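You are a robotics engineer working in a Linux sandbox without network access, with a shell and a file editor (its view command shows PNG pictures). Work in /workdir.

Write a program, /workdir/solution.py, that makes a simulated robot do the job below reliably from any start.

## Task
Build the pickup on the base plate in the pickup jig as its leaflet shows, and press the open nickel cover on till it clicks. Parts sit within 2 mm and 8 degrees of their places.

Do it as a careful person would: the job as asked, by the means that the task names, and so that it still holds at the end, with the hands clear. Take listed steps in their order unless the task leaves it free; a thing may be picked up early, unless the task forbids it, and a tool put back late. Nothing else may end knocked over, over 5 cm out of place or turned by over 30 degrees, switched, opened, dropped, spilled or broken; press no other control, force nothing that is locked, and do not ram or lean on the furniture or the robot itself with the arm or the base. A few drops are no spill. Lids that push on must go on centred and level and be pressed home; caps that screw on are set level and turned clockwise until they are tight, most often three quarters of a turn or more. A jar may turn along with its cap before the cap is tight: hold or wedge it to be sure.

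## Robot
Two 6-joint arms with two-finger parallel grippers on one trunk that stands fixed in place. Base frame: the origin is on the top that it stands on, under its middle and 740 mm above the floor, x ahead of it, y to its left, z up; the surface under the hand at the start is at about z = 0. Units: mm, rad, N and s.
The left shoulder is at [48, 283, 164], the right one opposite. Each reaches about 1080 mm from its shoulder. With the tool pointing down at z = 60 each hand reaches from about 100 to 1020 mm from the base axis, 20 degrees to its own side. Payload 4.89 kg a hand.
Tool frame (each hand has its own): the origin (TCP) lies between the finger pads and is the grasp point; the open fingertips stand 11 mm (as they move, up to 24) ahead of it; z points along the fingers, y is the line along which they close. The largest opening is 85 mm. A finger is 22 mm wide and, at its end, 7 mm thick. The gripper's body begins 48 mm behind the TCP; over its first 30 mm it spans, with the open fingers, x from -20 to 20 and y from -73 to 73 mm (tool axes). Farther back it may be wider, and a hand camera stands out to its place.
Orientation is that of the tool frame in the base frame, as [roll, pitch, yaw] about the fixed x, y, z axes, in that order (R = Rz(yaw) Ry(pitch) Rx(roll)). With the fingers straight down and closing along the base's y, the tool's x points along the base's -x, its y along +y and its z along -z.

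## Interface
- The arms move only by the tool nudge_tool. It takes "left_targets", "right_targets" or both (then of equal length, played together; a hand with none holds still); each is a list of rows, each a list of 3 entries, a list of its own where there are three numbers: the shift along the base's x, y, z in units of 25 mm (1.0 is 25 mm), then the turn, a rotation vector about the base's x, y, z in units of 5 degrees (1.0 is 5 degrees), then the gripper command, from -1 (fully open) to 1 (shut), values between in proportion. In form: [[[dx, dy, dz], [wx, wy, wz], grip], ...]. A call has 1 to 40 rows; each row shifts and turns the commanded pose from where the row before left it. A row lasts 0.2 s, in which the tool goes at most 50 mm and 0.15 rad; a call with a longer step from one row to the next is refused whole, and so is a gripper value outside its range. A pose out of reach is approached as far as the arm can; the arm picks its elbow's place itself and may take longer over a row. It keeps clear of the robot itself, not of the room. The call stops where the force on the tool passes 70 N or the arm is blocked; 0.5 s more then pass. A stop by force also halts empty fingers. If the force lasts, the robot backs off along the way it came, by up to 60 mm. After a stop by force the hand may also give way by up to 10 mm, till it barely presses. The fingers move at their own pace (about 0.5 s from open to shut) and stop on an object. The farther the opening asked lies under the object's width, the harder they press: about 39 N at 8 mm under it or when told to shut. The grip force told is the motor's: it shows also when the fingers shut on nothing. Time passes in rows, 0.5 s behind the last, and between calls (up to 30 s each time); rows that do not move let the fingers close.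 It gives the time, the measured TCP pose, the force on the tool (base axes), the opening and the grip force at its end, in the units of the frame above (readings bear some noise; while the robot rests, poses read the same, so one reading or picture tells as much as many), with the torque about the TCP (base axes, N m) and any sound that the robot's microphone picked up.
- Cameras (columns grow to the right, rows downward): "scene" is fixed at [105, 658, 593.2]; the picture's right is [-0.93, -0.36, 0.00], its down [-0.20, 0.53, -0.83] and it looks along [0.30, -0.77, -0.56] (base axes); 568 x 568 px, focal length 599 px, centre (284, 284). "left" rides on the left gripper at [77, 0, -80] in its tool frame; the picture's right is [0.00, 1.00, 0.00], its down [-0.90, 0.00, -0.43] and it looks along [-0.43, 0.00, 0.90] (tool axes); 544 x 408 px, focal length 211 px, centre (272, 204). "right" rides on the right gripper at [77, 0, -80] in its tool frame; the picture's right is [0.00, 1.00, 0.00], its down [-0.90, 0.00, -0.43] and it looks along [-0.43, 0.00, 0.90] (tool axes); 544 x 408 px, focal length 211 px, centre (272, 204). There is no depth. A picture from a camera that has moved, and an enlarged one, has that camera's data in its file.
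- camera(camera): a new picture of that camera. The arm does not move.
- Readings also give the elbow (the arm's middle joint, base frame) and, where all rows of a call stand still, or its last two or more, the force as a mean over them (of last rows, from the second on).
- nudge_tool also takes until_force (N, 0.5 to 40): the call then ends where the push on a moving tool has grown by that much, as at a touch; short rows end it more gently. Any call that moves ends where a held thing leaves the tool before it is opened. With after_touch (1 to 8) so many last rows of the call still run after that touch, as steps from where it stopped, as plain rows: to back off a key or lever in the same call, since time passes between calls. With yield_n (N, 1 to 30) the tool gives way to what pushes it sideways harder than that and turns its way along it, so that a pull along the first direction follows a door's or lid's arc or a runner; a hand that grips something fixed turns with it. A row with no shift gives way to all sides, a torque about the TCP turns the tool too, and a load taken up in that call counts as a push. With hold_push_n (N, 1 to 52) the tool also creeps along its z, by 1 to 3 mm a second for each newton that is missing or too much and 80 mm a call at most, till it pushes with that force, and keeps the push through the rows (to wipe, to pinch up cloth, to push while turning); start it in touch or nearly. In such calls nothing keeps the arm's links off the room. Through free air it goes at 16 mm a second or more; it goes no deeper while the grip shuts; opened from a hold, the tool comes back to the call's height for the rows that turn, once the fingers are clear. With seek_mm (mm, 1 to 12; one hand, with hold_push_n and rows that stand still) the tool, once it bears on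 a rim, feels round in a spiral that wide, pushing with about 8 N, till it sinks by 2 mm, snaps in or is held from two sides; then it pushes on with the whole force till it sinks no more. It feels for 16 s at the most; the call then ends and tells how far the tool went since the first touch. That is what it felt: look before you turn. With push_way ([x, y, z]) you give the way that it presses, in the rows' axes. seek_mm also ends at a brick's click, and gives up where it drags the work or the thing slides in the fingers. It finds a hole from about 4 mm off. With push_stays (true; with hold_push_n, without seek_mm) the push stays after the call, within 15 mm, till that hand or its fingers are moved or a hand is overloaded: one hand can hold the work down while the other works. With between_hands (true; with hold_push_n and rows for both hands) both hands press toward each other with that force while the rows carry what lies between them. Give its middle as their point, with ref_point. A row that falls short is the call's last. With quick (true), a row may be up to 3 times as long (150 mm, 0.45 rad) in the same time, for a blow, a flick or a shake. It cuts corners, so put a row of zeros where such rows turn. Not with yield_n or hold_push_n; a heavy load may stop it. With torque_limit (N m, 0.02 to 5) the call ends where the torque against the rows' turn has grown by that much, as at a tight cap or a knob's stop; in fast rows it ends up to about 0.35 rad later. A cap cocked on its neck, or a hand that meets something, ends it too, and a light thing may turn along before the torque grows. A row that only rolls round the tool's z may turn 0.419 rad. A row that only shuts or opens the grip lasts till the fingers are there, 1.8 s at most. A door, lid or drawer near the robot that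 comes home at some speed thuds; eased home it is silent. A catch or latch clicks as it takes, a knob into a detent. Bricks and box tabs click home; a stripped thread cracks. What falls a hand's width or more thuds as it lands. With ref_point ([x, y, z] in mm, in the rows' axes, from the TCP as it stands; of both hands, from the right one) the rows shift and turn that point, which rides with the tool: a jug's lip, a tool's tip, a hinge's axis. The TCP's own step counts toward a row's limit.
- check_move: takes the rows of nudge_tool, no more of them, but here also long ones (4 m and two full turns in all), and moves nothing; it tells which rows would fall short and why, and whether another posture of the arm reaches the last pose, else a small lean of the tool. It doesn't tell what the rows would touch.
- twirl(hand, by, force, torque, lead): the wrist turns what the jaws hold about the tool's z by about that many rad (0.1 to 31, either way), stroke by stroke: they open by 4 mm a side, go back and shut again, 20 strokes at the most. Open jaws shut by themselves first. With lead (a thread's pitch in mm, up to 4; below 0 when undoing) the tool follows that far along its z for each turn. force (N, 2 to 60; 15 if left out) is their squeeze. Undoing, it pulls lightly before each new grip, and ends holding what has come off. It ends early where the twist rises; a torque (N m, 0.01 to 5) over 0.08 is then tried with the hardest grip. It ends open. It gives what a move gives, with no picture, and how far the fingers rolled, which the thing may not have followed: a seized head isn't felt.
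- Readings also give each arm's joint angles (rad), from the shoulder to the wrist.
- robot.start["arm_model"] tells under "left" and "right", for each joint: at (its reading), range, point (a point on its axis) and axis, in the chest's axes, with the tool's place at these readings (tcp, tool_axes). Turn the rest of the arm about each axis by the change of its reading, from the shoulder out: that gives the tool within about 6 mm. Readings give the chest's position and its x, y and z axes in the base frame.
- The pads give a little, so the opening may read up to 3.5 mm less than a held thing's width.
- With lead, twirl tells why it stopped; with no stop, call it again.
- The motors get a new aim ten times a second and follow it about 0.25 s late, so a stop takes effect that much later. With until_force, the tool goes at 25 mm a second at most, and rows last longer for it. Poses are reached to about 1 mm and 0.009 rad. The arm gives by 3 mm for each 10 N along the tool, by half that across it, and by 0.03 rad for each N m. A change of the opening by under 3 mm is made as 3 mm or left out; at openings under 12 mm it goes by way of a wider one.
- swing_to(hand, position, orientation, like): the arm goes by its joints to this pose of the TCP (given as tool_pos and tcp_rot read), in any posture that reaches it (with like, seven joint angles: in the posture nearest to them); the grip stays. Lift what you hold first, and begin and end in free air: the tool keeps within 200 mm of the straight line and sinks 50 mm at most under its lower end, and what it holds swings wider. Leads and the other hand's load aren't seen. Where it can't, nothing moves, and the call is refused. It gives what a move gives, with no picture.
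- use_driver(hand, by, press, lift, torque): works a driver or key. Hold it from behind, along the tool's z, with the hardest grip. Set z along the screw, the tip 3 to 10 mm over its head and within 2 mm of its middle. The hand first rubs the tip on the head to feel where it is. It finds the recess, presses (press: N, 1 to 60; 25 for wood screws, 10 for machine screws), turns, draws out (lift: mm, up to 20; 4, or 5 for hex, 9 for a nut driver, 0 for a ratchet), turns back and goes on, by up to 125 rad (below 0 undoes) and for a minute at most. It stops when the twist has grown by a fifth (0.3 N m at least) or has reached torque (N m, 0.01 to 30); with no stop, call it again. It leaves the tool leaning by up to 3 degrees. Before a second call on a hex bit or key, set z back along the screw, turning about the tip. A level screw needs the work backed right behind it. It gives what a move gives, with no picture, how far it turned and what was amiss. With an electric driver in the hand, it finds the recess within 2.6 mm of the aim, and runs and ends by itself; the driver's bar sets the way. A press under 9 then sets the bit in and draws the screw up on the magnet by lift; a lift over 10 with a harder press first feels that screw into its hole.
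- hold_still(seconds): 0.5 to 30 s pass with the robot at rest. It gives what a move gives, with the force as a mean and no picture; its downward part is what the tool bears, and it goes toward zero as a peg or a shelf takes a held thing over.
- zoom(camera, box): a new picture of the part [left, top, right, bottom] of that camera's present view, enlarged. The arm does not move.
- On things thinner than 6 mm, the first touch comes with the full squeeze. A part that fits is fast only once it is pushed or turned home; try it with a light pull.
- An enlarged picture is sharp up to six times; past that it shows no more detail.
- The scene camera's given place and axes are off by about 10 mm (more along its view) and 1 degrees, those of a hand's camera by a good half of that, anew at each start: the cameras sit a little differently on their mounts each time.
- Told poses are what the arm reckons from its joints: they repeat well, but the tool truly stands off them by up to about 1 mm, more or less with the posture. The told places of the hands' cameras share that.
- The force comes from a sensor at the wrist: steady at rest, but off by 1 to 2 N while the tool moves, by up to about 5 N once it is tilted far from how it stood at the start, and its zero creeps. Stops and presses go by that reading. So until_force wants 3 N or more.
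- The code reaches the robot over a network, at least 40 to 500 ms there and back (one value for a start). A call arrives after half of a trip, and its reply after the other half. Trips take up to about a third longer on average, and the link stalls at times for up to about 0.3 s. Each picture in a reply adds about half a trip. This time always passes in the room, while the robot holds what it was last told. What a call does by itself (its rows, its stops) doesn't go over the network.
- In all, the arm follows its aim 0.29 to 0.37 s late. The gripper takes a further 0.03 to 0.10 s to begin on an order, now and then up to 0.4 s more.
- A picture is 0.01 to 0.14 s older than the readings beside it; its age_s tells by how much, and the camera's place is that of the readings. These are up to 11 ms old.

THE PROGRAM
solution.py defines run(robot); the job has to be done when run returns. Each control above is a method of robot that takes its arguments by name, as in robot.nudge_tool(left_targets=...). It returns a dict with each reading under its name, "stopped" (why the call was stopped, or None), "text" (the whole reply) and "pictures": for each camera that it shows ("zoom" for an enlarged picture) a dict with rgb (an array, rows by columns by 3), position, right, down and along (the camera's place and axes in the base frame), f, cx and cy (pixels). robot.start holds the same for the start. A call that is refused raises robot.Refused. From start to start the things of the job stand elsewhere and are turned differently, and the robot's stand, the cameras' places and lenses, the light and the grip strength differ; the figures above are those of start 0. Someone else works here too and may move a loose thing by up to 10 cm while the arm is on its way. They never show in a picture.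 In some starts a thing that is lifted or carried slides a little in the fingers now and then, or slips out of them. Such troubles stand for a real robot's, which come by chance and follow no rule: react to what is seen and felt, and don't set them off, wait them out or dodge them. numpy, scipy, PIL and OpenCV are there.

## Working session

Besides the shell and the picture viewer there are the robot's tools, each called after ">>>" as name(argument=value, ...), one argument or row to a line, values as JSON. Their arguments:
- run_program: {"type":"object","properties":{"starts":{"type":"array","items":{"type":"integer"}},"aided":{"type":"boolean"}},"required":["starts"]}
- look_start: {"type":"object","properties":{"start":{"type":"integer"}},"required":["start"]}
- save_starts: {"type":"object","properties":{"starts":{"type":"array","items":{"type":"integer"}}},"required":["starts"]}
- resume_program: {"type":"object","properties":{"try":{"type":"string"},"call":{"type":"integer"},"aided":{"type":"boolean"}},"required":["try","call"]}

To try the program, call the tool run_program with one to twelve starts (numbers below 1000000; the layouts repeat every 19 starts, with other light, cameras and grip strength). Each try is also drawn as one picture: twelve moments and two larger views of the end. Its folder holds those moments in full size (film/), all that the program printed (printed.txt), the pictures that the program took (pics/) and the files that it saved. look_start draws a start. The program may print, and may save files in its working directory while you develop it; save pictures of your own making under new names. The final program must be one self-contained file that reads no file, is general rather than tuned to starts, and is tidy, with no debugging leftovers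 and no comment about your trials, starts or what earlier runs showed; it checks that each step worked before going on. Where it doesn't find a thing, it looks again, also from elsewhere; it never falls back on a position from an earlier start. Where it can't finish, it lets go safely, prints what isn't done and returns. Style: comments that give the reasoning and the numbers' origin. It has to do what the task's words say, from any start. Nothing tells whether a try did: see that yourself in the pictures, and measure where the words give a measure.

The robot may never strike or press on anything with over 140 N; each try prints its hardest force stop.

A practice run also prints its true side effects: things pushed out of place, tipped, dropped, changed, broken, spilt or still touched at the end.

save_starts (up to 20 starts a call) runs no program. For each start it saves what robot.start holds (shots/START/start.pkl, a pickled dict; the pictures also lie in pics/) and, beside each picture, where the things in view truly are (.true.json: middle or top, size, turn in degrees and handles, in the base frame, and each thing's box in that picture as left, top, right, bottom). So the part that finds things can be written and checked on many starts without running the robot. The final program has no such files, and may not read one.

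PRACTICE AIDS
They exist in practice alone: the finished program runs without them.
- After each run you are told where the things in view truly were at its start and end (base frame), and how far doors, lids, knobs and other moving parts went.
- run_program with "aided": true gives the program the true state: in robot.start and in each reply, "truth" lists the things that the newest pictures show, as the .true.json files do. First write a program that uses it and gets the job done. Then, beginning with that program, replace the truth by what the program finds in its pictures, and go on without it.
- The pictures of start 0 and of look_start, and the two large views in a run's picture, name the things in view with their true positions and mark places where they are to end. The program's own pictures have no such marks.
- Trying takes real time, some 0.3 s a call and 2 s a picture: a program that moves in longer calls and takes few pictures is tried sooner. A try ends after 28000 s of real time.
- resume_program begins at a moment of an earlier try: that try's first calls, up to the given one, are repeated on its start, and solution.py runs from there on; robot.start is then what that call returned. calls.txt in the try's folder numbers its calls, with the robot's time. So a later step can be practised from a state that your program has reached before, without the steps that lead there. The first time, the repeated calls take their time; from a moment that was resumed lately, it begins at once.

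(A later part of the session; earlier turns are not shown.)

```bash
cd /workdir; cat dev/vis.py
```

```text
def line(a, b, count, trim=0.5):
    a, b = np.array(a, float), np.array(b, float)
    way = (b - a) / np.linalg.norm(b - a)
    return np.c_[np.linspace(a + trim * way, b - trim * way, count), np.tile(way, (count, 1))]


def arc(centre, radius, count, start=0.0, end=2 * np.pi):
    a = start + (np.arange(count) + 0.5) / count * (end - start)
    flat = np.zeros(count)
    return np.c_[np.c_[np.cos(a), np.sin(a), flat] * radius + centre, -np.sin(a), np.cos(a), flat]


def outline(a, b, radius, counts, z=0.0):
    across, along, corner = counts
    edges = []
    for k, (i, j) in enumerate(((1, 1), (-1, 1), (-1, -1), (1, -1))):
        edges.append(arc([i * (a - radius), j * (b - radius), z], radius, corner, k * np.pi / 2, (k + 1) * np.pi / 2))
    for s in (1, -1):
        edges.append(line([s * a, -s * b, z], [s * a, s * b, z], along, radius + 0.6))
        edges.append(line([s * a, s * b, z], [-s * a, s * b, z], across, radius + 0.6))
    return np.vstack(edges)


def flanks(centre, radius, low, high, eye, count):
    way = np.array([eye[1] - centre[1], centre[0] - eye[0]])
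    way *= radius / max(np.linalg.norm(way), 1e-9)
    return np.vstack([line([*(centre + way), low], [*(centre + way), high], count),
                      line([*(centre - way), high], [*(centre - way), low], count)])


def plate_edges(eye):
    pins = [flanks(np.array([a * 9.0, b * 30.5]), 1.17, 1.2, 9.3, eye, 10) for a in (-1, 1) for b in (-1, 1)]
    return np.vstack([outline(20.58, 36.38, 0.4, (20, 36, 0))] + pins)


def coil_edges(pole=0.0, lift=0.0):
    poles = [arc([0, y, lift], pole, 14) for y in POLES if pole]
    pin_holes = [arc([0, y, 0], 1.56, 8) for y in (-30.5, 30.5)]
    return np.vstack([outline(8.86, 34.0, 8.2, (1, 20, 6))] + poles + pin_holes)


def slug_edges(eye):
    near, side = np.copysign(1.0, eye[2]), np.arctan2(eye[1], eye[0])
    end_on = abs(eye[2]) / np.linalg.norm(eye)
    end = [arc([0, 0, 7 * near], 1.6, 14), arc([0, 0, 6.2 * near], 2.44, 14)]
    sides = [flanks(np.zeros(2), 2.44, -6.2, 6.2, eye, 12), arc([0, 0, -6.2 * near], 2.44, 8, side - 1.1, side + 1.1)]
    if end_on > 0.6:
        return np.vstack(end if end_on > 0.99 else end + sides)
    return np.vstack(sides + [arc([0, 0, 7 * near], 1.6, 6, side + 1.9, side + 4.4),
                              arc([0, 0, 6.2 * near], 2.44, 6, side - 1.0, side + 1.0),
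                              arc([0, 0, -7 * near], 1.6, 6, side - 1.2, side + 1.2)])


def standing_slug_edges(eye):
    return slug_edges(eye + 7 * UP) - [0, 0, 7, 0, 0, 0]


def tipped_coil_edges(eye):
    rim = np.array([edge for edge in outline(8.86, 34.0, 8.2, (1, 10, 3)) if edge[0] > 1])
    flanges = [placed(rim, [u, 0, -8.86], turn([0, -np.pi / 2, 0])) for u in (-5.5, -4.1, 4.1, 5.5)]
    return np.vstack(flanges + [line([-4, v, -8.86], [4, v, -8.86], 12) for v in (-33.3, 33.3)])


def finger_edges(eye):
    edges = [line([11, s * y, 8], [11, s * y, 35], 14) for s in (-1, 1) for y in (11.6, 16.6)]
    return np.vstack(edges + [line([11, s * 11.6, z], [11, s * 16.6, z], 8) for s in (-1, 1) for z in (4.0, 37.5)])


POLES = np.arange(-25.0, 26.0, 10.0)
LYING = turn([np.pi / 2, 0, 0])
EDGES = {
    "jig": lambda eye: np.r_[outline(40.0, 63.5, 1.0, (14, 22, 0), -14.0), outline(20.58, 36.38, 0.4, (8, 14, 0))],
    "plate": plate_edges,
    "plate's free half": lambda eye: np.array([edge for edge in plate_edges(eye) if edge[0] < -2]),
    "plate's near rim": lambda eye: np.array([edge for edge in plate_edges(eye) if edge[0] < -2 and edge[2] == 0]),
    "magnet": lambda eye: outline(6.25, 31.0, 0.2, (10, 20, 0)),
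    "spacer": lambda eye: outline(4.04, 27.0, 0.2, (10, 20, 0)),
    "black coil": lambda eye: coil_edges(2.83, 0.4),
    "cream coil": lambda eye: coil_edges(2.68, 0.0),
    "cover": lambda eye: np.r_[outline(20.67, 36.5, 4.1, (14, 24, 3)), outline(15.67, 32.35, 2.0, (14, 24, 2))],
    "slug": standing_slug_edges,
    "held slug": lambda eye: np.array([edge for edge in standing_slug_edges(eye) if not -9 < edge[2] < 0]),
    "tumbled slug": lambda eye: placed(slug_edges(eye @ LYING), 0, LYING),
    "tipped magnet": lambda eye: outline(2.0, 31.0, 0.2, (8, 20, 0)),
    "tipped spacer": lambda eye: outline(2.0, 27.0, 0.2, (8, 20, 0)),
    "tipped coil": tipped_coil_edges,
    "tipped cover": lambda eye: outline(8.55, 35.7, 0.2, (12, 24, 0)),
    "overturned coil": lambda eye: coil_edges(),
    "overturned cover": lambda eye: np.r_[outline(20.67, 36.5, 4.1, (14, 24, 3)), outline(15.67, 32.35, 2.0, (14, 24, 2), -16.5)],
    "fingers": finger_edges,
    "slug top": lambda eye: np.r_[arc([0, 0, 0], 1.6, 14), arc([0, 0, -0.8], 2.44, 14)],
}


def placed(edges, pos, axes):
    return np.c_[edges[:, :3] @ axes.T + pos, edges[:, 3:] @ axes.T]


def nearest_edges(view, pixels, normals, reach):
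    steps = np.arange(-reach - 2, reach + 2.01, 0.5)
    along = np.c_[-normals[:, 1], normals[:, 0]]
    profile = 0
    for side in (-1.5, 0, 1.5):
        at = (pixels[:, None] + steps[:, None] * normals[:, None] + side * along[:, None]).astype(np.float32)
        profile = profile + cv2.remap(view.image, at[..., 0], at[..., 1], cv2.INTER_LINEAR,
                                      borderMode=cv2.BORDER_REPLICATE) / 3
    slope, steps = np.linalg.norm(profile[:, 2:] - profile[:, :-2], axis=2), steps[1:-1]
    middle = slope[:, 1:-1]
    peaks = (middle >= slope[:, :-2]) & (middle > slope[:, 2:])
    merit = peaks * np.sqrt(middle) * np.exp(-0.5 * (steps[1:-1] / reach) ** 2)
    best, rows = merit.argmax(1) + 1, np.arange(len(pixels))
    a, b, c = (slope[rows, best + k] for k in (-1, 0, 1))
    offsets = steps[best] + 0.25 * (a - c) / np.minimum(a - 2 * b + c, -1e-6)
    return offsets, np.clip((b - 0.12) / 0.3, 0, 1) * (merit.max(1) > 0)


def adjust(model, spread, views, reaches):
    spread = np.array(spread, float)
    free = np.flatnonzero(spread)
    x = np.zeros(len(spread))
    for reach in reaches:
        slopes, offsets, weights = [], [], []
        for view in views:
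            edges = model(x, view)
            pixels = view.project(edges[:, :3])
            along = view.project(edges[:, :3] + 0.05 * edges[:, 3:]) - pixels
            normals = np.c_[along[:, 1], -along[:, 0]] / (np.linalg.norm(along, axis=1, keepdims=True) + 1e-12)
            shown = view.shows(edges[:, :3])
            offset, weight = nearest_edges(view, pixels, normals, reach)
            nudged = [view.project(model(x + 1e-3 * spread * (np.arange(len(x)) == i), view)[:, :3]) for i in free]
            slopes.append((1e3 * ((np.array(nudged) - pixels) * normals).sum(2)).T[shown])
            offsets.append(offset[shown])
            weights.append(weight[shown])
        slopes, offsets, weights = np.vstack(slopes), np.concatenate(offsets), np.concatenate(weights)
        step = np.zeros(len(free))
        for _ in range(8):
            w = weights / (1 + ((offsets - slopes @ step) / max(0.5, reach / 4)) ** 2) ** 2
            step = np.linalg.solve((slopes.T * w) @ slopes + np.eye(len(free)),
                                   (slopes.T * w) @ offsets - x[free] / spread[free])
        x[free] += step * spread[free]
    agree = (np.abs(offsets - slopes @ step) < 1.0) * weights
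    return x, agree.sum() / max(len(agree), 20)


def flatten(view, centre, half, cell):
    ticks = [np.arange(-n, n + 1) * cell for n in np.ceil(np.broadcast_to(half, 2) / cell).astype(int)]
    grid = np.stack(np.meshgrid(*ticks, [0.0], indexing="ij"), -1)[:, :, 0] + centre
    pixels = view.project(grid).astype(np.float32)
    coarser = cell * view.f / max((centre - view.eye) @ view.axes[:, 2], 50.0)
    image = cv2.GaussianBlur(view.image, (0, 0), 0.4 * coarser) if coarser > 1.4 else view.image
    flat = cv2.remap(image, pixels[..., 0], pixels[..., 1], cv2.INTER_LINEAR, borderMode=cv2.BORDER_REPLICATE)
    return grid, flat, view.shows(grid)


def glints(view, centre, half):
    grid, flat, shown = flatten(view, centre, half, 0.5)
    blue = ndimage.gaussian_filter(flat[..., 2], 1.5)
    shine = blue / ndimage.grey_opening(blue, 15)
    return grid[shown & (shine > 1.12) & (shine == ndimage.maximum_filter(shine, 21))]


def directions(flat, faint=0.15):
    gx, gy = cv2.Sobel(flat, -1, 0, 1, scale=1 / 8), cv2.Sobel(flat, -1, 1, 0, scale=1 / 8)
    field = np.dstack([(gx * gx - gy * gy).sum(2), (2 * gx * gy).sum(2)])
    return field / (np.linalg.norm(field, axis=2, keepdims=True) + np.float32(faint ** 2))


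def match(views, kind, centre, half, turns, cell, count=1):
    centre = np.asarray(centre, float)
    rim = int(np.ceil((20 if "slug" in kind else 90 if kind == "jig" else 48) / cell))
    scores = 0
    for view in views:
        grid, flat, shown = flatten(view, centre, np.add(half, rim * cell), cell)
        field = directions(flat) * shown[..., None]
        maps = []
        for axes in turns:
            edges = placed(EDGES[kind](axes.T @ (view.eye - centre)), centre, axes)
            a, b = (view.eye + (p - view.eye) * (centre[2] - view.eye[2]) / (p[:, 2:] - view.eye[2]) - centre
                    for p in (edges[:, :3], edges[:, :3] + 0.05 * edges[:, 3:]))
            along = (b - a)[:, :2] @ [1, 1j]
            doubled = -(along / (np.abs(along) + 1e-12)) ** 2 / len(along)
            stamp = np.zeros((2 * rim + 1, 2 * rim + 1, 2), np.float32)
            cells = np.clip(np.round(a[:, :2] / cell).astype(int) + rim, 0, 2 * rim)
            np.add.at(stamp, tuple(cells.T), np.c_[doubled.real, doubled.imag])
            maps.append(cv2.matchTemplate(field, stamp, cv2.TM_CCORR))
        scores = scores + np.array(maps) / len(views)
    best, which = scores.max(0), scores.argmax(0)
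    found = []
    for _ in range(count):
        i, j = np.unravel_index(best.argmax(), best.shape)
        found.append(Pose(grid[i + rim, j + rim], turns[which[i, j]], best[i, j]))
        cv2.circle(best, (int(j), int(i)), int(10 / cell), -1.0, -1)
    return found


class Pose:
    def __init__(self, pos, axes, score=0.0):
        self.pos, self.axes, self.score = np.array(pos, float), axes, float(score)

    def at(self, *offset):
        return self.pos + self.axes @ offset


def best(poses):
    return max(poses, key=lambda pose: pose.score)


def fit(views, kind, pose, spread, reaches=(5, 3, 2, 2)):
    shapes = {view: EDGES[kind](pose.axes.T @ (view.eye - pose.pos)) for view in views}

    def moved(x):
        return pose.pos + x[:3], pose.axes @ turn(x[3:])

    x, quality = adjust(lambda x, view: placed(shapes[view], *moved(x)), spread, views, reaches)
    return Pose(*moved(x), quality)


def triangulate(views, kind, pose):
    alone = [best(fit([view], kind, Pose(pose.at(u, v, 0), pose.axes), [1, 1, 0, 0, 0, 0.03], (3, 2, 2))
                  for u in (0, -1, 1) for v in (0, -1, 1)) for view in views]
    rays = [(view.eye - part.pos) / (view.eye - part.pos)[2] for view, part in zip(views, alone)]
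    apart, parallax = alone[1].pos - alone[0].pos, rays[0] - rays[1]
    higher = apart @ parallax / (parallax @ parallax + 1e-3)
    views[1].eye = views[1].eye - (apart - higher * parallax)
    return Pose(alone[0].pos + higher * rays[0], alone[0].axes)


def colours(view, points):
    pixels = view.project(np.asarray(points, float)).astype(np.float32)[None]
    return cv2.remap(view.image, pixels[..., 0], pixels[..., 1], cv2.INTER_LINEAR,
                     borderMode=cv2.BORDER_REPLICATE)[0] ** 2 - 8
```

```bash
cd /workdir; sed -n 1,300p dev/job.py
```

```text
Size = namedtuple("Size", "half_width half_length height depth")
SIZES = {"magnet": Size(6.25, 31.0, 4.0, 4.4), "spacer": Size(4.0, 27.0, 4.0, 4.4),
         "black coil": Size(8.87, 34.0, 11.0, 8.8), "cream coil": Size(8.87, 34.0, 11.0, 8.8),
         "cover": Size(20.67, 36.5, 17.1, 12.0), "slug": Size(2.44, 2.44, 14.0, 5.0),
         "tumbled slug": Size(2.44, 7.0, 2.44, 5.4),
         "tipped magnet": Size(2.0, 31.0, 12.5, 8.0), "tipped spacer": Size(2.0, 27.0, 8.0, 7.0),
         "tipped coil": Size(5.5, 34.0, 17.7, 14.0), "tipped cover": Size(8.55, 36.5, 41.3, 18.0),
         "overturned coil": Size(8.87, 34.0, 11.0, 8.8), "overturned cover": Size(20.67, 36.5, 17.1, 12.0)}
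MISHAPS = {"magnet": ("tipped magnet",), "spacer": ("tipped spacer",), "black coil": ("tipped coil", "overturned coil"),
           "cream coil": ("tipped coil", "overturned coil"), "cover": ("overturned cover", "tipped cover"), "slug": ("tumbled slug",)}

Sighting = namedtuple("Sighting", "kind pose view flat")
Step = namedtuple("Step", "kind place entry covers")
MAGNET = Step("magnet", (0, 0, 4), 3, ())
SPACERS = tuple(Step("spacer", (u, 0, 4), 11, ()) for u in (-12.6, 12.6))
BLACK_COIL = Step("black coil", (9, 0, 15), 7, (MAGNET,) + SPACERS)
CREAM_COIL = Step("cream coil", (-9, 0, 15), 7, SPACERS[:1])
SLUGS = tuple(Step("slug", (0, v, 3), 11, ()) for v in POLES.tolist())
COVER = Step("cover", (0, 0, 17.6), 18, SLUGS)
STEPS = (MAGNET, *SPACERS, BLACK_COIL, CREAM_COIL, *SLUGS, COVER)

PLATE_TOP = 26.0
RACK_TOP = 14.0
TRAVEL = 95.0
CALIBRATION_POSES = ((0, 0, 0, 0, 130), (0, 0, 0, 70, 55), (0, 0, 0, 0, 55), (0, -25, 0, 0, 60), (0, 0, 22, 20, 60),
                     (0, 0, -22, 20, 60), (-90, 0, 0, 20, 55), (90, 0, 0, 20, 55), (180, 0, 0, 20, 55))
AIMS = ((0, 0, 0), (0, 0, 0), (0.7, 0, 0), (-0.7, 0, 0), (0, 0.7, 0), (0, -0.7, 0))


def turns_near(axes, span, step):
    return [about_z(a) @ axes for a in np.arange(-span, span + 0.01, step)]


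def turns_of(kind, yaw=0.0, span=88, step=4):
    if kind == "tumbled slug":
        return [axes for tilt in (-0.8, 0, 0.8) for axes in turns_near(about_z(yaw) @ turn([tilt, 0, 0]), span, 2 * step)]
    return [np.eye(3)] if kind == "slug" else turns_near(about_z(yaw), span, step)


def flat_distance(a, b):
    return np.hypot(a[0] - b[0], a[1] - b[1])


def blueness(rgb):
    return (rgb[..., 2] + 5) / (rgb[..., 0] + 5)


def rise_above(kind, part):
    return np.abs(part.axes[2, 1:]) @ [7, 2.44] if kind == "tumbled slug" else 0.0


class Grip:
    def __init__(self, kind, twist, pitch, offset, depth, doubt=0.0, usual=False):
        self.kind, self.twist, self.pitch, self.offset = kind, twist, pitch, offset
        self.depth, self.doubt, self.usual = depth, doubt, usual
        self.width = 2 * SIZES[kind][0 if twist % 180 else 1]
        self.opening = min(85, self.width + 9)

    def pose(self, part):
        yaw = yaw_of(part.axes) + self.twist
        edge = 11 if self.pitch > 0 else -11
        corner = part.pos + tool_axes(yaw)[:, 0] * (edge - self.offset) + UP * (rise_above(self.kind, part) - self.depth)
        axes = tool_axes(yaw, self.pitch)
        return corner - axes @ [edge, 0, fingertip(self.width - 1)], axes

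    def footprint(self, part):
        u, v = np.meshgrid(np.arange(-13.0, 13.1, 0.5), np.arange(-1.0, 12.1, 0.5) + self.opening / 2)
        feet = np.vstack([np.c_[u.ravel() - self.offset, s * v.ravel()] for s in (-1, 1)])
        feet = feet @ tool_axes(yaw_of(part.axes) + self.twist)[:2, :2].T
        return tuple(np.round(feet / 0.8 + 80).astype(int).T)


class Job:
    def __init__(self, robot):
        self.hands = [Hand(robot, side) for side in ("left", "right")]
        self.hand = self.plate = self.coil = self.held = self.last_seen = self.yard = None
        self.to_do, self.clicked = list(STEPS), False
        self.tiles, self.guesses, self.surveys, self.insertions = [], {}, 0, Counter()

    # Setting up

    def set_up(self):
        self.plate = self.find_jig()
        self.hand, idle = sorted(self.hands, key=lambda hand: abs(flat_distance(self.plate.pos, hand.base) - 580)
                                 + 40 * (hand.side == "right"))
        side = np.sign(idle.base[1])
        if not idle.move([-190, side * 850, 400], tool_axes(side * 90)):
            raise Stuck("the idle arm did not get out of the way")
        if not any(self.calibrate() and self.tie_to_fingers() for _ in range(3)):
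            raise Stuck("the hand camera could not be calibrated")
        self.bench = self.plate.pos[2] - PLATE_TOP

    def find_jig(self):
        for x, y in ((330, 200), (400, 480), (450, 120)):
            for hand in self.hands:
                hand.move(hand.keep_off(np.array([x, np.sign(hand.base[1]) * y, 400]), 330), DOWN)
            seen = [(guess, hand) for hand in self.hands for guess in match(
                [hand.picture()], "jig", [400, hand.pos[1], PLATE_TOP], [260, 480], turns_of("jig"), 2.0, 2)]
            for guess, hand in sorted(seen, key=lambda item: -item[0].score):
                view = hand.look(guess.pos, 345)
                jig = match([view], "jig", guess.pos, 30, turns_near(guess.axes, 6, 2), 1.0)[0]
                for half_turn in (0, 180):
                    jig.axes = jig.axes @ about_z(half_turn)
                    lead = colours(view, [jig.at(u, v, -5) for u in range(22, 36) for v in range(-66, -36, 2)])
                    if jig.score > 0.55 and np.mean(lead[:, 0] > 2 * lead[:, 1]) > 0.1:
                        return jig
        raise Stuck("the pickup jig was not found")

    def calibrate(self):
        hand = self.hand
        hand.open_to(85)
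        hand.overlook(self.plate.pos, [*self.plate.pos[:2], 340])
        start = match([hand.look(self.plate.pos, 345)], "jig", self.plate.pos, 45, turns_near(self.plate.axes, 4, 1), 1.0)[0]
        corners = outline(20.58, 36.38, 0.4, (2, 2, 0))
        spread = np.array([5, 5, 5, 0.015, 0.015, 0.015, 20, 20, 5, 0.05])
        views, sightings, x = [], [], np.zeros(10)

        def plate(x):
            return start.pos + x[6:9], turn(UP * x[9]) @ start.axes

        def misses(x):
            for view in views:
                view.set_mount(x[:6])
            shape = placed(corners, *plate(x))[:, :3]
            return np.concatenate([(v.project(shape) - s).ravel() / 3 for v, s in zip(views, sightings)] + [x / spread])

        for yaw, pitch, roll, ahead, back in CALIBRATION_POSES:
            pos, axes = plate(x)
            tool = tool_axes(yaw, pitch, roll)
            if abs(wrap(yaw - hand.heading(pos))) > 160 or not self.go(pos + about_z(yaw) @ [ahead, 0, 0] - back * tool[:, 2], tool):
                continue
            view = hand.look(pos, 130)
            found = best(match([view], "plate", pos + UP * dz, 24, turns_near(axes, 2, 1), 0.4)[0] for dz in range(-9, 10, 3))
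            if found.score > 0.45:
                views.append(view)
                sightings.append(view.project(placed(corners, found.pos, found.axes)[:, :3]))
                x = least_squares(misses, x, loss="soft_l1", x_scale=spread).x
                hand.mount = x[:6]
        if len(views) < 6:
            return False

        def model(dx, view):
            view.set_mount((x + dx)[:6])
            pos, axes = plate(x + dx)
            return placed(plate_edges(axes.T @ (view.eye - pos)), pos, axes)

        dx, quality = adjust(model, spread, views, (5, 3, 2, 2))
        hand.mount, self.plate = (x + dx)[:6], Pose(*plate(x + dx), quality)
        return quality > 0.55

    def tie_to_fingers(self):
        hand = self.hand
        self.travel(self.plate.pos + [20, 0, 0], DOWN)
        hand.open_to(20)
        axes = hand.axes @ np.diag([1.0, -1.0, -1.0])
        tips = Pose(hand.pos + hand.axes[:, 2] * fingertip(hand.width), axes)
        view = hand.look(tips.at(11, 0, 18), 80)
        seen = best(fit([view], "fingers", Pose(tips.at(x, y, 0), axes), [1, 1, 0, 0, 0, 0], (8, 5, 3))
                    for x in np.arange(-3.6, 4, 1.2) for y in np.arange(-3.6, 4, 1.2))
        if seen.score < 0.6:
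            return False
        hand.mount[:3] -= (seen.pos - tips.pos) @ hand.axes @ CAMERA_AXES
        self.plate.pos -= seen.pos - tips.pos
        return True

    # Moving about

    def go(self, pos, axes):
        return self.hand.reaches((pos, axes)) and self.hand.move(pos, axes)

    def rise(self):
        if self.hand.pos[2] < TRAVEL - 10:
            self.hand.move([*self.hand.aim[:2], TRAVEL], step=15)

    def travel(self, pos, axes):
        self.rise()
        return self.go(np.r_[pos[:2], TRAVEL], axes)

    def lower(self, pos, force=4.0, step=4.0):
        self.hand.move(pos, step=step, until_force=force)
        return self.hand.pos[2] - pos[2]

    # Finding parts

    def overlook(self, point, eye, span):
        self.rise()
        self.hand.overlook(point, np.minimum(eye, [self.plate.pos[0] + 130, np.inf, np.inf]))
        return self.hand.look(point, span)

    def tile(self, point, share):
        point = np.r_[point[:2], self.bench]
        return point, self.overlook(point, np.r_[(self.plate.pos + share * (point - self.plate.pos))[:2], 360], 345)

    def survey(self):
        shift = np.array([[0, 0, 0], [-30, 50, 0], [-50, -50, 0]])[self.surveys % 3]
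        self.tiles = [self.tile(self.plate.pos + [x, way * y, 0] + shift, 0.6)
                      for x, way in ((130, 1), (-20, -1), (-170, 1)) for y in (-240, 0, 240)]
        self.wood = np.median([view.rgb[::8, ::8] for _, view in self.tiles], axis=(0, 1, 2))
        self.guesses, self.surveys = {}, self.surveys + 1

    def on_paper(self, view, point, kind):
        ring = arc(point, SIZES[kind].half_length + 12, 36)[:, :3]
        return np.mean(blueness(colours(view, ring)) > 1.3 * blueness(self.wood)) > 0.5

    def shiny(self, view, part, kind):
        length = SIZES[kind].half_length - 1
        seen = colours(view, [part.at(u, v, 0) for u in (-1, 0, 1) for v in np.linspace(-length, length, 7)])
        lit = seen[np.argsort(seen[:, 2])[-4]]
        around = np.percentile(colours(view, arc(part.pos, 10, 24)[:, :3])[:, 2], 30)
        return lit[2] > 1.1 * around and blueness(lit) > 1.2 * blueness(self.wood)

    def candidates(self, kind, tiles):
        small = "slug" in kind
        found = []
        for point, view in tiles:
            centre = point + UP * SIZES[kind].height
            if small:
                seen = [match([view], kind, spot, SIZES[kind].half_length, turns_of(kind), 0.5)[0]
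                        for spot in glints(view, centre, [125, 175]) if not self.on_paper(view, spot, kind)]
                found += [(part, view.eye) for part in seen if part.score > 0.45 and self.shiny(view, part, kind)]
            else:
                seen = [part for floor in (0, RACK_TOP, 30)
                        for part in match([view], kind, centre + UP * floor, [110, 150], turns_of(kind), 1.0, 3)]
                found += [(part, view.eye) for part in seen if part.score > 0.6 and not self.on_paper(view, part.pos, kind)]
        distinct = []
        for part, eye in sorted(found, key=lambda item: -item[0].score):
            if all(flat_distance(part.pos, other.pos) > (6 if small else 14) for other, _ in distinct):
                distinct.append((part, eye))
        return distinct[:(24 if small else 6) if len(tiles) > 1 else 4]

    def confirm(self, kind, guess, eye):
        small = "slug" in kind
        aside = about_z(60 + 30 * (self.surveys % 3)) @ np.r_[guess.pos[:2] - self.hand.base, 0]
        aside *= np.copysign(100, aside @ (self.plate.pos - guess.pos)) / np.linalg.norm(aside)
        views = [self.overlook(guess.pos, np.r_[guess.pos[:2], 260] + shift, 110 if small else 170) for shift in (0, aside)]
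        turns = turns_of(kind, yaw_of(guess.axes), 16 if small else 4, 2)
        heights = self.bench + SIZES[kind].height + np.arange(0, 43, 2 if small else 3.5)
        ray, cell = (guess.pos - eye) / (guess.pos - eye)[2], 0.35 if small else 0.6
        found = best(match(views, kind, eye + ray * (z - eye[2]), 7, turns, cell)[0] for z in heights)
        turning = {"slug": [0, 0, 0], "tumbled slug": [0.3, 0, 0.2]}.get(kind, [0.1, 0.1, 0.05])
        part = fit(views, kind, triangulate(views, kind, found), [1, 1, 2] + turning)
        if part.score < 0.62 or not self.looks_like(kind, part, views):
            return None
        if any(flat_distance(part.pos, self.seat(step).pos) < 3 for step in STEPS
               if step.kind == kind and step not in self.to_do):
            return None
        level = np.eye(3) if kind == "slug" else about_z(yaw_of(part.axes))
        for floor in (0, RACK_TOP) if kind in ("magnet", "spacer") else (0,):
            top = self.bench + floor + SIZES[kind].height
            if abs(part.pos[2] - top) < 3 and part.axes[2, 2] > 0.98:
                part = fit(views[:1], kind, Pose([*part.pos[:2], top], level), [1, 1, 0, 0, 0, turning[2]], (3, 2))
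                return Sighting(kind, part, views[0], True)
        return Sighting(kind, part, views[0], False)

    def looks_like(self, kind, part, views):
        def colour(offsets):
            return np.median(colours(views[0], [part.at(u, v + w, 0) for v in POLES for u, w in offsets]), axis=0)

        def rival(shape):
            return fit(views, shape, part, [0.3, 0.3, 0.5, 0, 0, 0], (3, 2)).score

        middle = colour([(-1, -1), (-1, 1), (1, -1), (1, 1)])
        if "slug" in kind:
            return self.shiny(views[0], part, kind)
        if kind in ("cover", "overturned cover"):
            return part.score > rival("overturned cover" if kind == "cover" else "cover")
        if kind == "overturned coil":
            return rival("cream coil") < 0.68
        if kind == "tipped coil":
            return middle[0] > 1.45 * middle[1]
        if "coil" in kind:
            return (middle.sum() < 0.75 * colour([(-5.5, 0), (5.5, 0)]).sum()) == (kind == "cream coil")
        if "spacer" in kind:
            return middle.sum() > 0.9 * self.wood.sum()
        return "magnet" not in kind or blueness(middle) > 1.25 * blueness(self.wood)

    def first_confirmed(self, kinds, tiles, guesses):
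        for least in (0.7, 0.0):
            for kind in kinds:
                if kind not in guesses:
                    guesses[kind] = self.candidates(kind, tiles)
                while guesses[kind] and guesses[kind][0][0].score > least:
                    seen = self.confirm(kind, *guesses[kind].pop(0))
                    if seen:
                        return seen
        return None

    def find(self, kind):
        kinds = (kind,) + MISHAPS[kind]
        seen = self.last_seen is not None and self.first_confirmed(kinds, [self.tile(self.last_seen, 0.9)], {})
        for search in range(4):
            if not seen:
                if search or not self.tiles:
                    self.survey()
                seen = self.first_confirmed(kinds, self.tiles, self.guesses)
        if not seen:
            raise Stuck("no %s was found" % kind)
        return seen
```

```bash
cd /workdir; sed -n 301,600p dev/job.py
```

```text
    def measure(self, kind, part, half, least, view=None):
        small = "slug" in kind
        view = view or self.hand.look(part.pos, 45 if small else 105)
        turning = kind != "slug" and kind != "slug top"
        turns = turns_near(part.axes, 4, 1) if turning else [part.axes]
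        found = match([view], kind, part.pos, half, turns, 0.15 if small else 0.3)[0]
        if found.score < least:
            return None
        return fit([view], kind, found, [1, 1, 0, 0, 0, 0.03 * turning], (4, 3, 2))

    def free_spot(self, length):
        centre = np.r_[self.plate.pos[:2], self.bench]
        busy = True
        for point, view in self.tiles:
            grid, flat, shown = flatten(view, centre, (220, 320), 2.0)
            here = shown & (np.abs(grid - point)[..., :2] < [90, 140]).all(-1)
            busy = np.where(here, np.linalg.norm(directions(flat, 0.33), axis=2) > 0.5, busy)
        busy = ndimage.binary_opening(busy, np.ones((2, 2)))
        busy[[0, -1]] = busy[:, [0, -1]] = True
        room = 2.0 * ndimage.distance_transform_edt(~busy)
        spots = []
        for spot in grid[::5, ::5].reshape(-1, 3):
            if not 340 < flat_distance(spot, self.hand.base) < 780:
                continue
            for swing in range(-60, 61, 15) if length else [0]:
                yaw = self.hand.heading(spot) + swing
                line_of = spot + np.outer(np.linspace(0, length, 9), about_z(yaw)[:, 0])
                cells = np.clip(np.round((line_of - grid[0, 0])[:, :2] / 2).astype(int), 0, np.array(room.shape) - 1)
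                if line_of[:, 0].max() < centre[0] + 120:
                    merit = min(room[tuple(cells.T)].min(), 60) - flat_distance(spot, centre) / 100 - abs(swing) / 30
                    spots.append((merit, spot, yaw))
        return [(spot, yaw) for _, spot, yaw in sorted(spots, key=lambda item: -item[0])]

    # Taking parts

    def grips(self, seen, offset):
        kind, part = seen.kind, seen.pose
        depth = 2 * rise_above(kind, part) + 0.5 if kind == "tumbled slug" else SIZES[kind].depth
        doubt = 0.0 if seen.flat else 2.0
        costs = {}
        for twist in range(-180, 180, 15 if kind == "slug" else 90):
            usual = seen.flat and (kind == "slug" or (twist % 180 == 90) == (kind in ("magnet", "tumbled slug")))
            grips = [Grip(kind, twist, 0, offset * usual, depth, doubt, usual)]
            grips += [Grip(kind, twist, pitch, 7 * np.sign(pitch), depth, doubt) for pitch in (-12, -24, -36, 12, 22)]
            if twist % 180 == 0 and kind != "slug":
                edge = 9.7 if kind == "tumbled slug" else 12.5
                grips += [Grip(kind, twist, 0, side * edge, depth, doubt, usual and side * offset > 0) for side in (-1, 1)]
            for grip in grips:
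                pos, axes = grip.pose(part)
                wrist = flat_distance(pos - 240 * axes[:, 2], self.hand.base)
                if abs(wrap(yaw_of(axes) - self.hand.heading(pos))) < 155 and 255 < wrist < 930:
                    overhang = max(0, (pos + 100 * axes[:, 0] - self.plate.pos)[0] - 200)
                    slant = abs(part.axes[2, 0 if twist % 180 else 1])
                    costs[grip] = (0.4 * (not grip.usual) + abs(grip.pitch) / 150 + abs(grip.offset - offset) / 50
                                   + abs(yaw_of(axes)) / 3000 + overhang / 50 + 2 * slant)
        return costs

    def can_reach(self, pos, axes):
        return self.hand.reaches((np.r_[pos[:2], TRAVEL], axes), (pos, axes))

    def take(self, seen, offset):
        part, costs = seen.pose, self.grips(seen, offset)
        _, flat, _ = flatten(seen.view, part.pos - UP * 0.3 * SIZES[seen.kind].height, 64, 0.8)
        clutter, blocked = np.linalg.norm(directions(flat, 0.3), axis=2), 0
        while costs and blocked < 6:
            grip = min(costs, key=lambda grip: costs[grip] + clutter[grip.footprint(part)].mean())
            del costs[grip]
            if self.can_reach(*grip.pose(part)):
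                if self.grasp(grip, part):
                    return grip
                clutter[grip.footprint(part)] += 0.6
                blocked += 1
        raise Lost("the fingers found no room round the %s" % seen.kind)

    def grasp(self, grip, part):
        hand, kind, depth = self.hand, grip.kind, grip.depth
        self.travel(*grip.pose(part))
        hand.open_to(grip.opening)
        part = self.measure(kind, part, 3.5, 0.6)
        if part:
            if self.lower(grip.pose(part)[0] + UP * (depth + 9)) > 2:
                return False
            part = self.measure(kind, part, 4.0, 0.5)
        if not part:
            raise Lost("the %s is no longer there" % kind)
        pos, axes = grip.pose(part)
        hand.move(pos + UP * (depth + 6), axes)
        if self.lower(pos - UP * grip.doubt, step=1.2) > max(1.3, depth - 5) + 2 * grip.doubt:
            return False
        hand.open_to(grip.width - (4.5 if depth < 6 else 10))
        if hand.squeeze < 5 or abs(hand.width - grip.width) > 2.5:
            raise Lost("the fingers did not close on the %s" % kind)
        turned = about_z(yaw_of(hand.axes) - grip.twist)
        self.held, hand.loaded = Pose((part.pos - hand.pos) @ hand.axes * [1, 0, 1], hand.axes.T @ turned), True
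        hand.move(hand.aim + UP * 8, step=3)
        return True

    def release(self, margin=8.0):
        hand = self.hand
        self.held, hand.loaded = None, False
        hand.open_to(hand.width + margin)
        hand.move(hand.aim + UP * 20, step=5)

    def set_down(self, spot, axes, margin=8.0):
        hand = self.hand
        lowest = max(-(axes @ [edge, 0, fingertip(hand.width)])[2] for edge in (-11, 11))
        pos = spot + UP * lowest
        self.travel(pos, axes)
        if self.lower(pos + UP * 20) < 1.5:
            self.lower(pos - UP * 2, 3.0, 0.8)
        self.release(margin)

    def park(self, pitch):
        for spot, yaw in self.free_spot(0)[:20]:
            axes = tool_axes(yaw, pitch)
            if self.can_reach(spot + UP * 20, axes):
                return self.set_down(spot, axes)
        raise Stuck("there is no free spot on the bench")

    def turn_over(self, seen):
        kind, part = seen.kind, seen.pose
        across = 90 * (kind == "tumbled slug")
        if self.yard:
            spot, yaw = self.yard
            twist = yaw - yaw_of(part.axes)
            if seen.flat and flat_distance(part.pos, spot) < 30 and abs(wrap(twist - across, 180)) < 20:
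                grip = Grip(kind, 90 * round(twist / 90), -65, -9.3 if across else -14.0,
                            max(SIZES[kind].height, 4.9) + 0.5)
                if self.grasp(grip, part):
                    return self.set_down(spot, tool_axes(yaw, 21))
        self.survey()
        reached = ((spot, yaw) for spot, yaw in self.free_spot(170)[:40] if self.can_reach(spot + UP * 18, tool_axes(yaw, -65)))
        self.yard = next(reached, None)
        if not self.yard:
            raise Stuck("there is no room on the bench to set a %s upright" % kind)
        spot, yaw = self.yard
        grip = self.take(seen, 0.0)
        self.set_down(spot, tool_axes(yaw + wrap(across + grip.twist, 180), grip.pitch), 4.0 if across else 8.0)

    # Building

    def seat(self, step):
        base = self.coil if step.kind == "slug" else self.plate
        return Pose(base.at(*step.place), base.axes)

    def sight(self):
        view = self.hand.look(self.plate.at(0, 0, 8), 105)
        to_come = self.to_do[0 if self.held else 1:]
        shape = "plate" if BLACK_COIL in to_come else "plate's free half" if CREAM_COIL in to_come else "plate's near rim"
        self.plate = self.measure(shape, self.plate, 2.5, 0.5, view) or self.plate
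        if self.coil:
            self.coil = self.measure("cream coil", self.coil, 2.5, 0.5, view) or self.coil
        return view

    def inspect(self):
        axes = tool_axes(wrap(yaw_of(self.plate.axes), 180))
        self.travel(self.plate.pos - 30 * axes[:, 0], axes)
        return self.sight()

    def seated(self, step, view, slack=0.0):
        if step == COVER and not self.clicked:
            return False
        target = self.seat(step)
        part = self.measure("slug top" if step.kind == "slug" else step.kind, target, 2.5, 0.6, view)
        return bool(part and flat_distance(part.pos, target.pos) < (2.0 if "coil" in step.kind else 1.3) + slack
                    and abs(wrap(yaw_of(part.axes) - yaw_of(target.axes))) < 3)

    def check_hold(self, kind):
        hand, small = self.hand, kind == "slug"
        part = Pose(hand.pos + hand.axes @ self.held.pos, hand.axes @ self.held.axes)
        view = hand.look(part.at(0, 0, -5 * small), 40 if small else 105)
        shape = "held slug" if small else kind
        found = match([view], shape, part.pos, 2.5, [part.axes], 0.15 if small else 0.3)[0]
        seen = fit([view], shape, found, [1, 1, 0.1, 0, 0, 0] if small else [1, 1, 0.2, 0.01, 0.01, 0.02], (4, 3, 2))
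        inner = Pose((seen.pos - hand.pos) @ hand.axes * [1, kind != "spacer", 1], hand.axes.T @ seen.axes)
        if found.score < 0.5 or abs(inner.pos[0] - self.held.pos[0]) > 1.5:
            return False
        self.held = inner
        return True

    def tool_for(self, step):
        target = self.seat(step)
        twist = 0 if step.kind == "slug" else yaw_of(DOWN @ self.held.axes)
        ahead = self.hand.heading(target.pos) if step == MAGNET else 0
        axes = tool_axes(ahead + wrap(yaw_of(target.axes) - twist - ahead, 180))
        return target.pos - axes @ self.held.pos, axes

    def line_up(self, step):
        hand, height = self.hand, SIZES[step.kind].height
        tip = self.held.at(0, 0, -height)
        aim = self.seat(step).at(0, 0, -height) + AIMS[self.insertions[step] % len(AIMS)]
        self.insertions[step] += 1
        for _ in range(3):
            miss = (aim - hand.pos - hand.axes @ tip) * [1, 1, 0]
            if np.linalg.norm(miss) < 0.25:
                break
            if np.linalg.norm(miss) > 0.7:
                hand.move(hand.aim + 0.7 * miss)
            else:
                hand.move(hand.aim, turn(np.cross(miss, UP) / max(tip[2], 30)) @ hand.aim_axes)

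    def put(self, step):
        hand = self.hand
        pos, axes = self.tool_for(step)
        back = 60 if step == MAGNET else 30
        self.travel(pos - back * axes[:, 0], axes)
        if not self.check_hold(step.kind):
            return False
        if step.covers:
            view = self.sight()
            disturbed = [other for other in step.covers if not self.seated(other, view, 0.5)]
            if disturbed:
                self.to_do[:0] = disturbed
                return False
        for _ in range(4):
            pos, axes = self.tool_for(step)
            hand.move(pos - back * axes[:, 0] + UP * (step.entry + 16), axes, step=15)
            if not self.check_hold(step.kind):
                return False
            self.sight()
            pos, axes = self.tool_for(step)
            hand.move(pos + UP * (step.entry + 8), axes, step=15)
            hand.move(pos + UP * (step.entry + 2), step=3)
            self.line_up(step)
            if self.press(step.kind, pos[2]):
                self.release(5.5 if step.kind == "spacer" else 8.0)
                return True
            hand.move([*hand.aim[:2], pos[2] + step.entry + 16], step=5)
        return False

    def press(self, kind, z):
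        hand = self.hand
        if kind == "slug":
            return self.lower([*hand.aim[:2], z + 7.4], 5, 0.6) < 1.4
        left = self.lower([*hand.aim[:2], z - 2.5], 6, 0.7) - 2.5
        if kind != "cover":
            return left < 2.8
        for force in (28, 38):
            if left < 6 and not hand.heard_click():
                self.lower(hand.aim - UP * 14, force, 0.7)
        self.clicked = left < 6 and hand.heard_click()
        return self.clicked

    def attempt(self, step):
        seen = self.find(step.kind)
        offset = {"slug": 6.0, "spacer": np.copysign(10.0, (self.plate.axes @ step.place)[0])}.get(step.kind, 0.0)
        try:
            if seen.kind != step.kind:
                self.turn_over(seen)
            else:
                grip = self.take(seen, offset)
                if not (grip.usual and self.put(step)):
                    self.park(grip.pitch)
        except Lost:
            self.release()
        self.last_seen = self.hand.pos

    def build(self):
        self.set_up()
        attempts = Counter()
        while self.to_do:
            step = self.to_do[0]
            attempts[step] += 1
            if attempts[step] > 12:
                raise Stuck("the %s could not be put in its place" % step.kind)
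            self.attempt(step)
            view = self.inspect()
            while self.to_do and attempts[self.to_do[0]] and self.seated(self.to_do[0], view):
                self.last_seen = None
                if self.to_do.pop(0) == CREAM_COIL:
                    self.coil, self.tiles = self.seat(CREAM_COIL), []

    def stand_clear(self):
        if self.held:
            try:
                self.park(0)
            except (Lost, Stuck):
                self.lower([*self.hand.aim[:2], self.bench + 25], 3.0)
                self.release()
        if self.hand:
            self.hand.move([*self.hand.aim[:2], max(self.hand.aim[2], 220)], step=15)


def run(robot):
    job = Job(robot)
    try:
        job.build()
    except (Stuck, robot.Refused) as reason:
        print("Stopped: %s. Not fitted: %s." % (reason, ", ".join(step.kind for step in job.to_do)))
    job.stand_clear()
```

```bash
cd /workdir; cat dev/log.py dev/res.py dev/sm.py dev/lg.sh dev/tr.py dev/pv.py dev/mk.sh; ls runs | tail -30
```

```text
# ---------------- dev logger (not part of the final program) ----------------
import pickle, functools, time, traceback
np.set_printoptions(precision=2, suppress=True, linewidth=220)
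EV = []; ST = dict(n=0, depth=0, quiet=0, t=0, truth=None)
def _s(x):
    if isinstance(x, Pose):
        return 'P(%.2f %.2f %.2f y%.1f t%.1f s%.2f)' % (*x.pos, yaw_of(x.axes), np.degrees(np.arccos(min(1, abs(x.axes[2, 2])))), x.score)
    if isinstance(x, Step): return '%s%s' % (x.kind, x.place[:2])
    if isinstance(x, dict): return ''
    if isinstance(x, Grip): return 'G(%d,%d,%.0f)' % (x.twist, x.pitch, x.offset)
    if isinstance(x, View): return 'V%d' % x.n
    if isinstance(x, np.ndarray) and x.shape == (3, 3): return 'R(y%.1f t%.1f)' % (yaw_of(x), np.degrees(np.arccos(min(1, abs(x[2, 2])))))
    if isinstance(x, (list, tuple, np.ndarray)): return '[' + ' '.join(_s(a) for a in list(x)[:8]) + ']'
    if isinstance(x, (float, np.floating)): return '%.2f' % x
    if hasattr(x, '__dict__'): return type(x).__name__
    return str(x)
LINES = []
def say(*a): LINES.append('%4d %s%s' % (ST['n'], ' ' * ST['depth'], ' '.join(map(str, a))))
class Spy:
    def __init__(s, r): s.r = r; s.start = r.start; s.Refused = r.Refused
    def __getattr__(s, k):
        def f(**kw):
            j = ST.get('job')
            if j and j.hand and hasattr(j, 'wood'):
                P = lambda p: p and (p.pos.tolist(), p.axes.tolist())
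                EV.append(('state', ST['n'], dict(side=j.hand.side, mount=j.hand.mount.tolist(), plate=P(j.plate), coil=P(j.coil), held=P(j.held), todo=[STEPS.index(t) for t in j.to_do],
                           wood=j.wood.tolist(), grip=j.hand.grip, last=None if j.last_seen is None else j.last_seen.tolist(), lens=j.hand.lens['f'])))
            ST['n'] += 1; r = getattr(s.r, k)(**kw); ST['t'] = r.get('time', ST['t'])
            if r.get('heard') or (r.get('stopped') and 'until_force' not in kw) or 'left the tool' in str(r.get('stopped')): say('!!', r.get('heard'), r.get('stopped'))
            if k == 'check_move' and 'fall short' in r['text']: say('!!', r['text'][:200])
            if r.get('truth'): EV.append(('truth', ST['n'], r['truth']))
            return r
        return f
_vi = View.__init__
def _init(s, picture, mount=np.zeros(6)):
    _vi(s, picture, mount); s.n = ST['n']; h = ST['job'].hand
    EV.append(('view', s.n, dict({k: v for k, v in picture.items() if k != 'rgb'}, mount=np.array(mount), tool=h and (h.pos, h.axes, h.width))))
View.__init__ = _init
def wrapm(cls, name, pre=False, quiet=False, state=False):
    f = getattr(cls, name)
    def g(s, *a, **k):
        if pre: say('>', name, _s(a), 't=%d' % ST['t'])
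        ST['depth'] += 1; ST['quiet'] += quiet
        try: r = f(s, *a, **k)
        except Exception as e:
            if pre: say('X', name, repr(e))
            raise
        finally: ST['depth'] -= 1; ST['quiet'] -= quiet
        h = s if cls is Hand else s.hand
        if not ST['quiet'] and (not pre or r is not None):
            say(name, '' if pre else _s(a), '->', _s(r), *(['at', _s(h.pos), 'F', _s(h.force), 'w', h.width, 'q', h.squeeze, 'STOP' * bool(h.stopped)] if state else []))
        return r
    setattr(cls, name, g)
for n, o in dict(attempt='p', take='p', put='p', calibrate='q', find_jig='q', survey='pq', candidates='q', confirm='q', lower='s', press='', check_hold='', seated='',
                 set_down='p', turn_over='p', free_spot='q', park='p', grasp='p', line_up='s', tie_to_fingers='q', let_go='p', inspect='p', release='p').items():
    if hasattr(Job, n): wrapm(Job, n, 'p' in o, 'q' in o, 's' in o)
wrapm(Hand, 'open_to', state=True)
_match, _fit = match, fit
def match(views, kind, centre, *a, **k):
    r = _match(views, kind, centre, *a, **k)
    ST['best'] = max(ST.get('best', 0), r[0].score)
    if not ST['quiet']: ST['m'] = 'match %s d%s s%.2f' % (kind, _s(r[0].pos - centre), r[0].score); say(ST['m'])
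    return r
def fit(views, kind, pose, *a, **k):
    r = _fit(views, kind, pose, *a, **k); EV.append(('fit', [v.n for v in views], kind, r.pos, r.axes, r.score))
    if not ST['quiet']:
        if LINES[-1].endswith(ST.get('m', '#')): LINES[-1] += ' fit ' + _s(r)
        else: say('fit', kind, _s(r))
    return r
_cf = Job.confirm
def _confirm(s, *a):
    ST['best'] = 0; k = len(EV); r = _cf(s, *a); f = [e for e in EV[k:] if e[0] == 'fit' and len(e[1]) == 2][0]
    EV[k:] = [e for e in EV[k:] if e[0] != 'fit'] + [f, ('confirm', f[1], a[0], a[1].pos, a[1].axes, a[2], bool(r))]
    LINES[-1] += ' m%.2f ' % ST['best'] + _s(Pose(*f[3:])); return r
Job.confirm = _confirm
_tf = Job.tie_to_fingers
def _tie(s):
    p = s.plate.pos.copy(); k = len(EV); r = _tf(s); F = sorted((e for e in EV[k:] if e[0] == 'fit'), key=lambda e: -e[5])
    EV[k:] = [e for e in EV[k:] if e[0] != 'fit'] + F[:1]; LINES[-1] += ' d%s s%.2f' % (_s(s.plate.pos - p), F[0][5]); return r
Job.tie_to_fingers = _tie
_ji = Job.__init__
def _jinit(s, robot): _ji(s, robot); ST['job'] = s
Job.__init__ = _jinit
_run = run
def run(robot):
    import builtins, io, contextlib
    out = io.StringIO()
    try:
        with contextlib.redirect_stdout(out): _run(Spy(robot))
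    except Exception: out.write(traceback.format_exc())
    j = ST['job']; say('END t=%d' % ST['t'], out.getvalue(), 'mount', j.hand and j.hand.mount * [1, 1, 1, 1e3, 1e3, 1e3], _s(j.plate))
    open('log.txt', 'w').write('\n'.join(LINES) + '\n'); pickle.dump(EV, open('ev.pkl', 'wb'))
    print(out.getvalue()[-600:], 'calls', ST['n'], 't', ST['t'], 'retries', sum(' X ' in l for l in LINES))
# res.py run call experiment.py [todo_index] : builds solution.py that restores the job's state and runs exp(job)
import sys,pickle,subprocess
import numpy as np
run,call,exp=sys.argv[1],int(sys.argv[2]),sys.argv[3]
ev=pickle.load(open('/workdir/runs/%s/ev.pkl'%run,'rb'))
S=[e for e in ev if e[0]=='state' and e[1]<=call]
if S: st=S[-1][2]
else:
    m=[e for e in ev if e[0]=='view' and e[1]<=call][-1][2]; p=[e for e in ev if e[0]=='fit' and e[2].startswith('plate')][-1]
    st=dict(side='left',mount=list(m['mount']),plate=(list(p[3]),p[4].tolist()),coil=None,held=None,todo=list(range(3,12)),wood=[140,110,80],grip=-1,last=None,lens=211.0)
if len(sys.argv)>4: st['todo']=list(range(int(sys.argv[4]),12))
head='''
STATE=%r
def _restore(s, robot):
    st=STATE; h=Hand.__new__(Hand); h.robot,h.side=robot,st['side']; h.base=np.array([60.,420 if h.side=='left' else -420])
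    h.lens=dict(rgb=np.zeros((408,544,3)),f=st['lens']); h.mount=np.array(st['mount']); h.grip=st['grip']; h.loaded=False
    h.read(robot.hold_still(seconds=0.5)); h.aim,h.aim_axes=h.pos,h.axes
    P=lambda p: p and Pose(p[0],np.array(p[1]))
    s.hands=[h]; s.hand=h; s.plate,s.coil,s.held=P(st['plate']),P(st['coil']),P(st['held']); h.loaded=bool(s.held)
    s.last_seen=st['last'] and np.array(st['last']); s.to_do=[STEPS[i] for i in st['todo']]; s.clicked=False; s.yard=None
    s.tiles,s.guesses,s.surveys,s.insertions=[],{},0,Counter(); s.bench=s.plate.pos[2]-PLATE_TOP; s.wood=np.array(st['wood']); ST['job']=s
Job.__init__=_restore; Job.set_up=lambda s: None; _build=Job.build
'''%(eval(repr(st).replace('np.float64','float').replace('np.float32','float')),)
src=''.join(open('/workdir/dev/'+f).read() for f in ('core.py','vis.py','job.py','log.py'))+head+open(exp).read()+'\nJob.build=exp\n'
open('/workdir/solution.py','w').write(src); compile(src,'s','exec')
# sm.py runprefix : one-line-per-event summary of irregularities
import sys,glob,re
for d in sorted(glob.glob('/workdir/runs/%s*'%sys.argv[1]),key=lambda d:int(d.split('start')[1])):
    try: L=open(d+'/log.txt').read().split('\n')
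    except: print(d,'no log'); continue
    out=[]; last=None; step=''
    for l in L:
        m=re.match(r' *(\d+) +(.*)',l)
        if not m: continue
        n,t=m[1],m[2]
        if t.startswith('> attempt'):
            step=t[11:t.index(')')+1].replace(' ','').replace('.0','').replace('(0,0)','').replace('(0,','(')
            continue
        ev=None
        if t.startswith('X ') and not t.startswith(('X take Lost(\'the fingers did','X take Lost(\'the part','X take Lost(\'the %s'%'x','X turn_over','X park','X attempt')): ev=t.replace('Lost(','').replace('the ','')[:50]
        elif t.startswith('> park'): ev='park'
        elif t.startswith('> turn_over'): ev='turn '+re.sub(r'(\.\d)\d',r'\1',t[14:].split(' s0')[0].split(' s1')[0])
        elif t.startswith('grasp -> False'): ev='blocked'
        elif t.startswith(('press','check_hold','seated','calibrate','tie_to')) and '-> False' in t: ev=t.split(' ')[0]+'F'+('('+t.split('[')[1].split(' V')[0]+')' if t.startswith('seated') and t.split('[')[1].split('(')[0].replace(' ','') not in step else '')
        elif t.startswith('!!') and 'snap' not in t and 'fall short' not in t and 'left the tool' not in t: ev=t[:70]
        elif t.startswith('END'): ev=t[:t.index('mount')] if 'mount' in t else t; step=''
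        if ev:
            out.append((' || %s:'%step if step!=last else '')+' %s %s;'%(n,ev)); last=step
    print(d.split('/')[-1]+':',''.join(out)[:int(sys.argv[2]) if len(sys.argv)>2 else 900])
#!/bin/sh
# lg.sh run from to [grep -v pattern]
awk -v a=$2 -v b=$3 '$1>=a && $1<=b' /workdir/runs/$1/log.txt | sed 's/  */ /g; s/candidates \[\([a-z ]*\) \[.*\] -> /cand \1 /; s/ \[[-0-9. ]*\]\] *\[P/ P/g; s/ t0\.0//g; s/-> None at/@/; s/\(\.[0-9]\)[0-9]\([] ]\)/\1\2/g' | grep -v "> inspect\|> release\|inspect ->\|grasp -> True\|take -> True\|> take\|put -> True\|check_hold.*True${4:+\\|$4}" | cut -c1-${W:-190}
# tr.py run name : truth history
import sys,pickle
ev=pickle.load(open('/workdir/runs/%s/ev.pkl'%sys.argv[1],'rb')); seen=[]
for e in ev:
    if e[0]=='truth':
        for t in e[2]:
            if any(k in t['name'] for k in sys.argv[2:]):
                k=(t['name'],t['centre'],t['yaw'],t['tilt'])
                if not any(k[0]==q[0] and max(abs(a-b) for a,b in zip(k[1],q[1]))<float(__import__("os").environ.get("D",1.5)) and abs(k[3]-q[3])<3 for q in seen): seen.append(k); print(e[1],*k)
# pv.py ncols scale run:n,n,n ...   (prefix '-' on run for no marks)
import sys
exec(open('/workdir/dev/off.py').read())
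ims=[]
for a in sys.argv[3:]:
    d,ns=a.split(':'); R=Run(d.lstrip('-')); ims+=[R.pic(int(n),d[0]!='-') for n in ns.split(',')]
sheet(ims,int(sys.argv[1]),sc=float(sys.argv[2]))
#!/bin/sh
cd /workdir && cat dev/core.py dev/vis.py dev/job.py dev/log.py > solution.py && python -m pyflakes solution.py 2>/dev/null; python -c "import solution"
021_start13
021_start14
021_start15
021_start16
021_start17
021_start18
021_start8
022_start1
023_start1
024_start1
025_start1
026_start1
027_start1
028_start1
029_start0
029_start8
030_start46
030_start58
031_start40
031_start41
031_start43
031_start44
031_start45
031_start48
031_start49
031_start50
031_start51
031_start52
031_start53
031_start54
```

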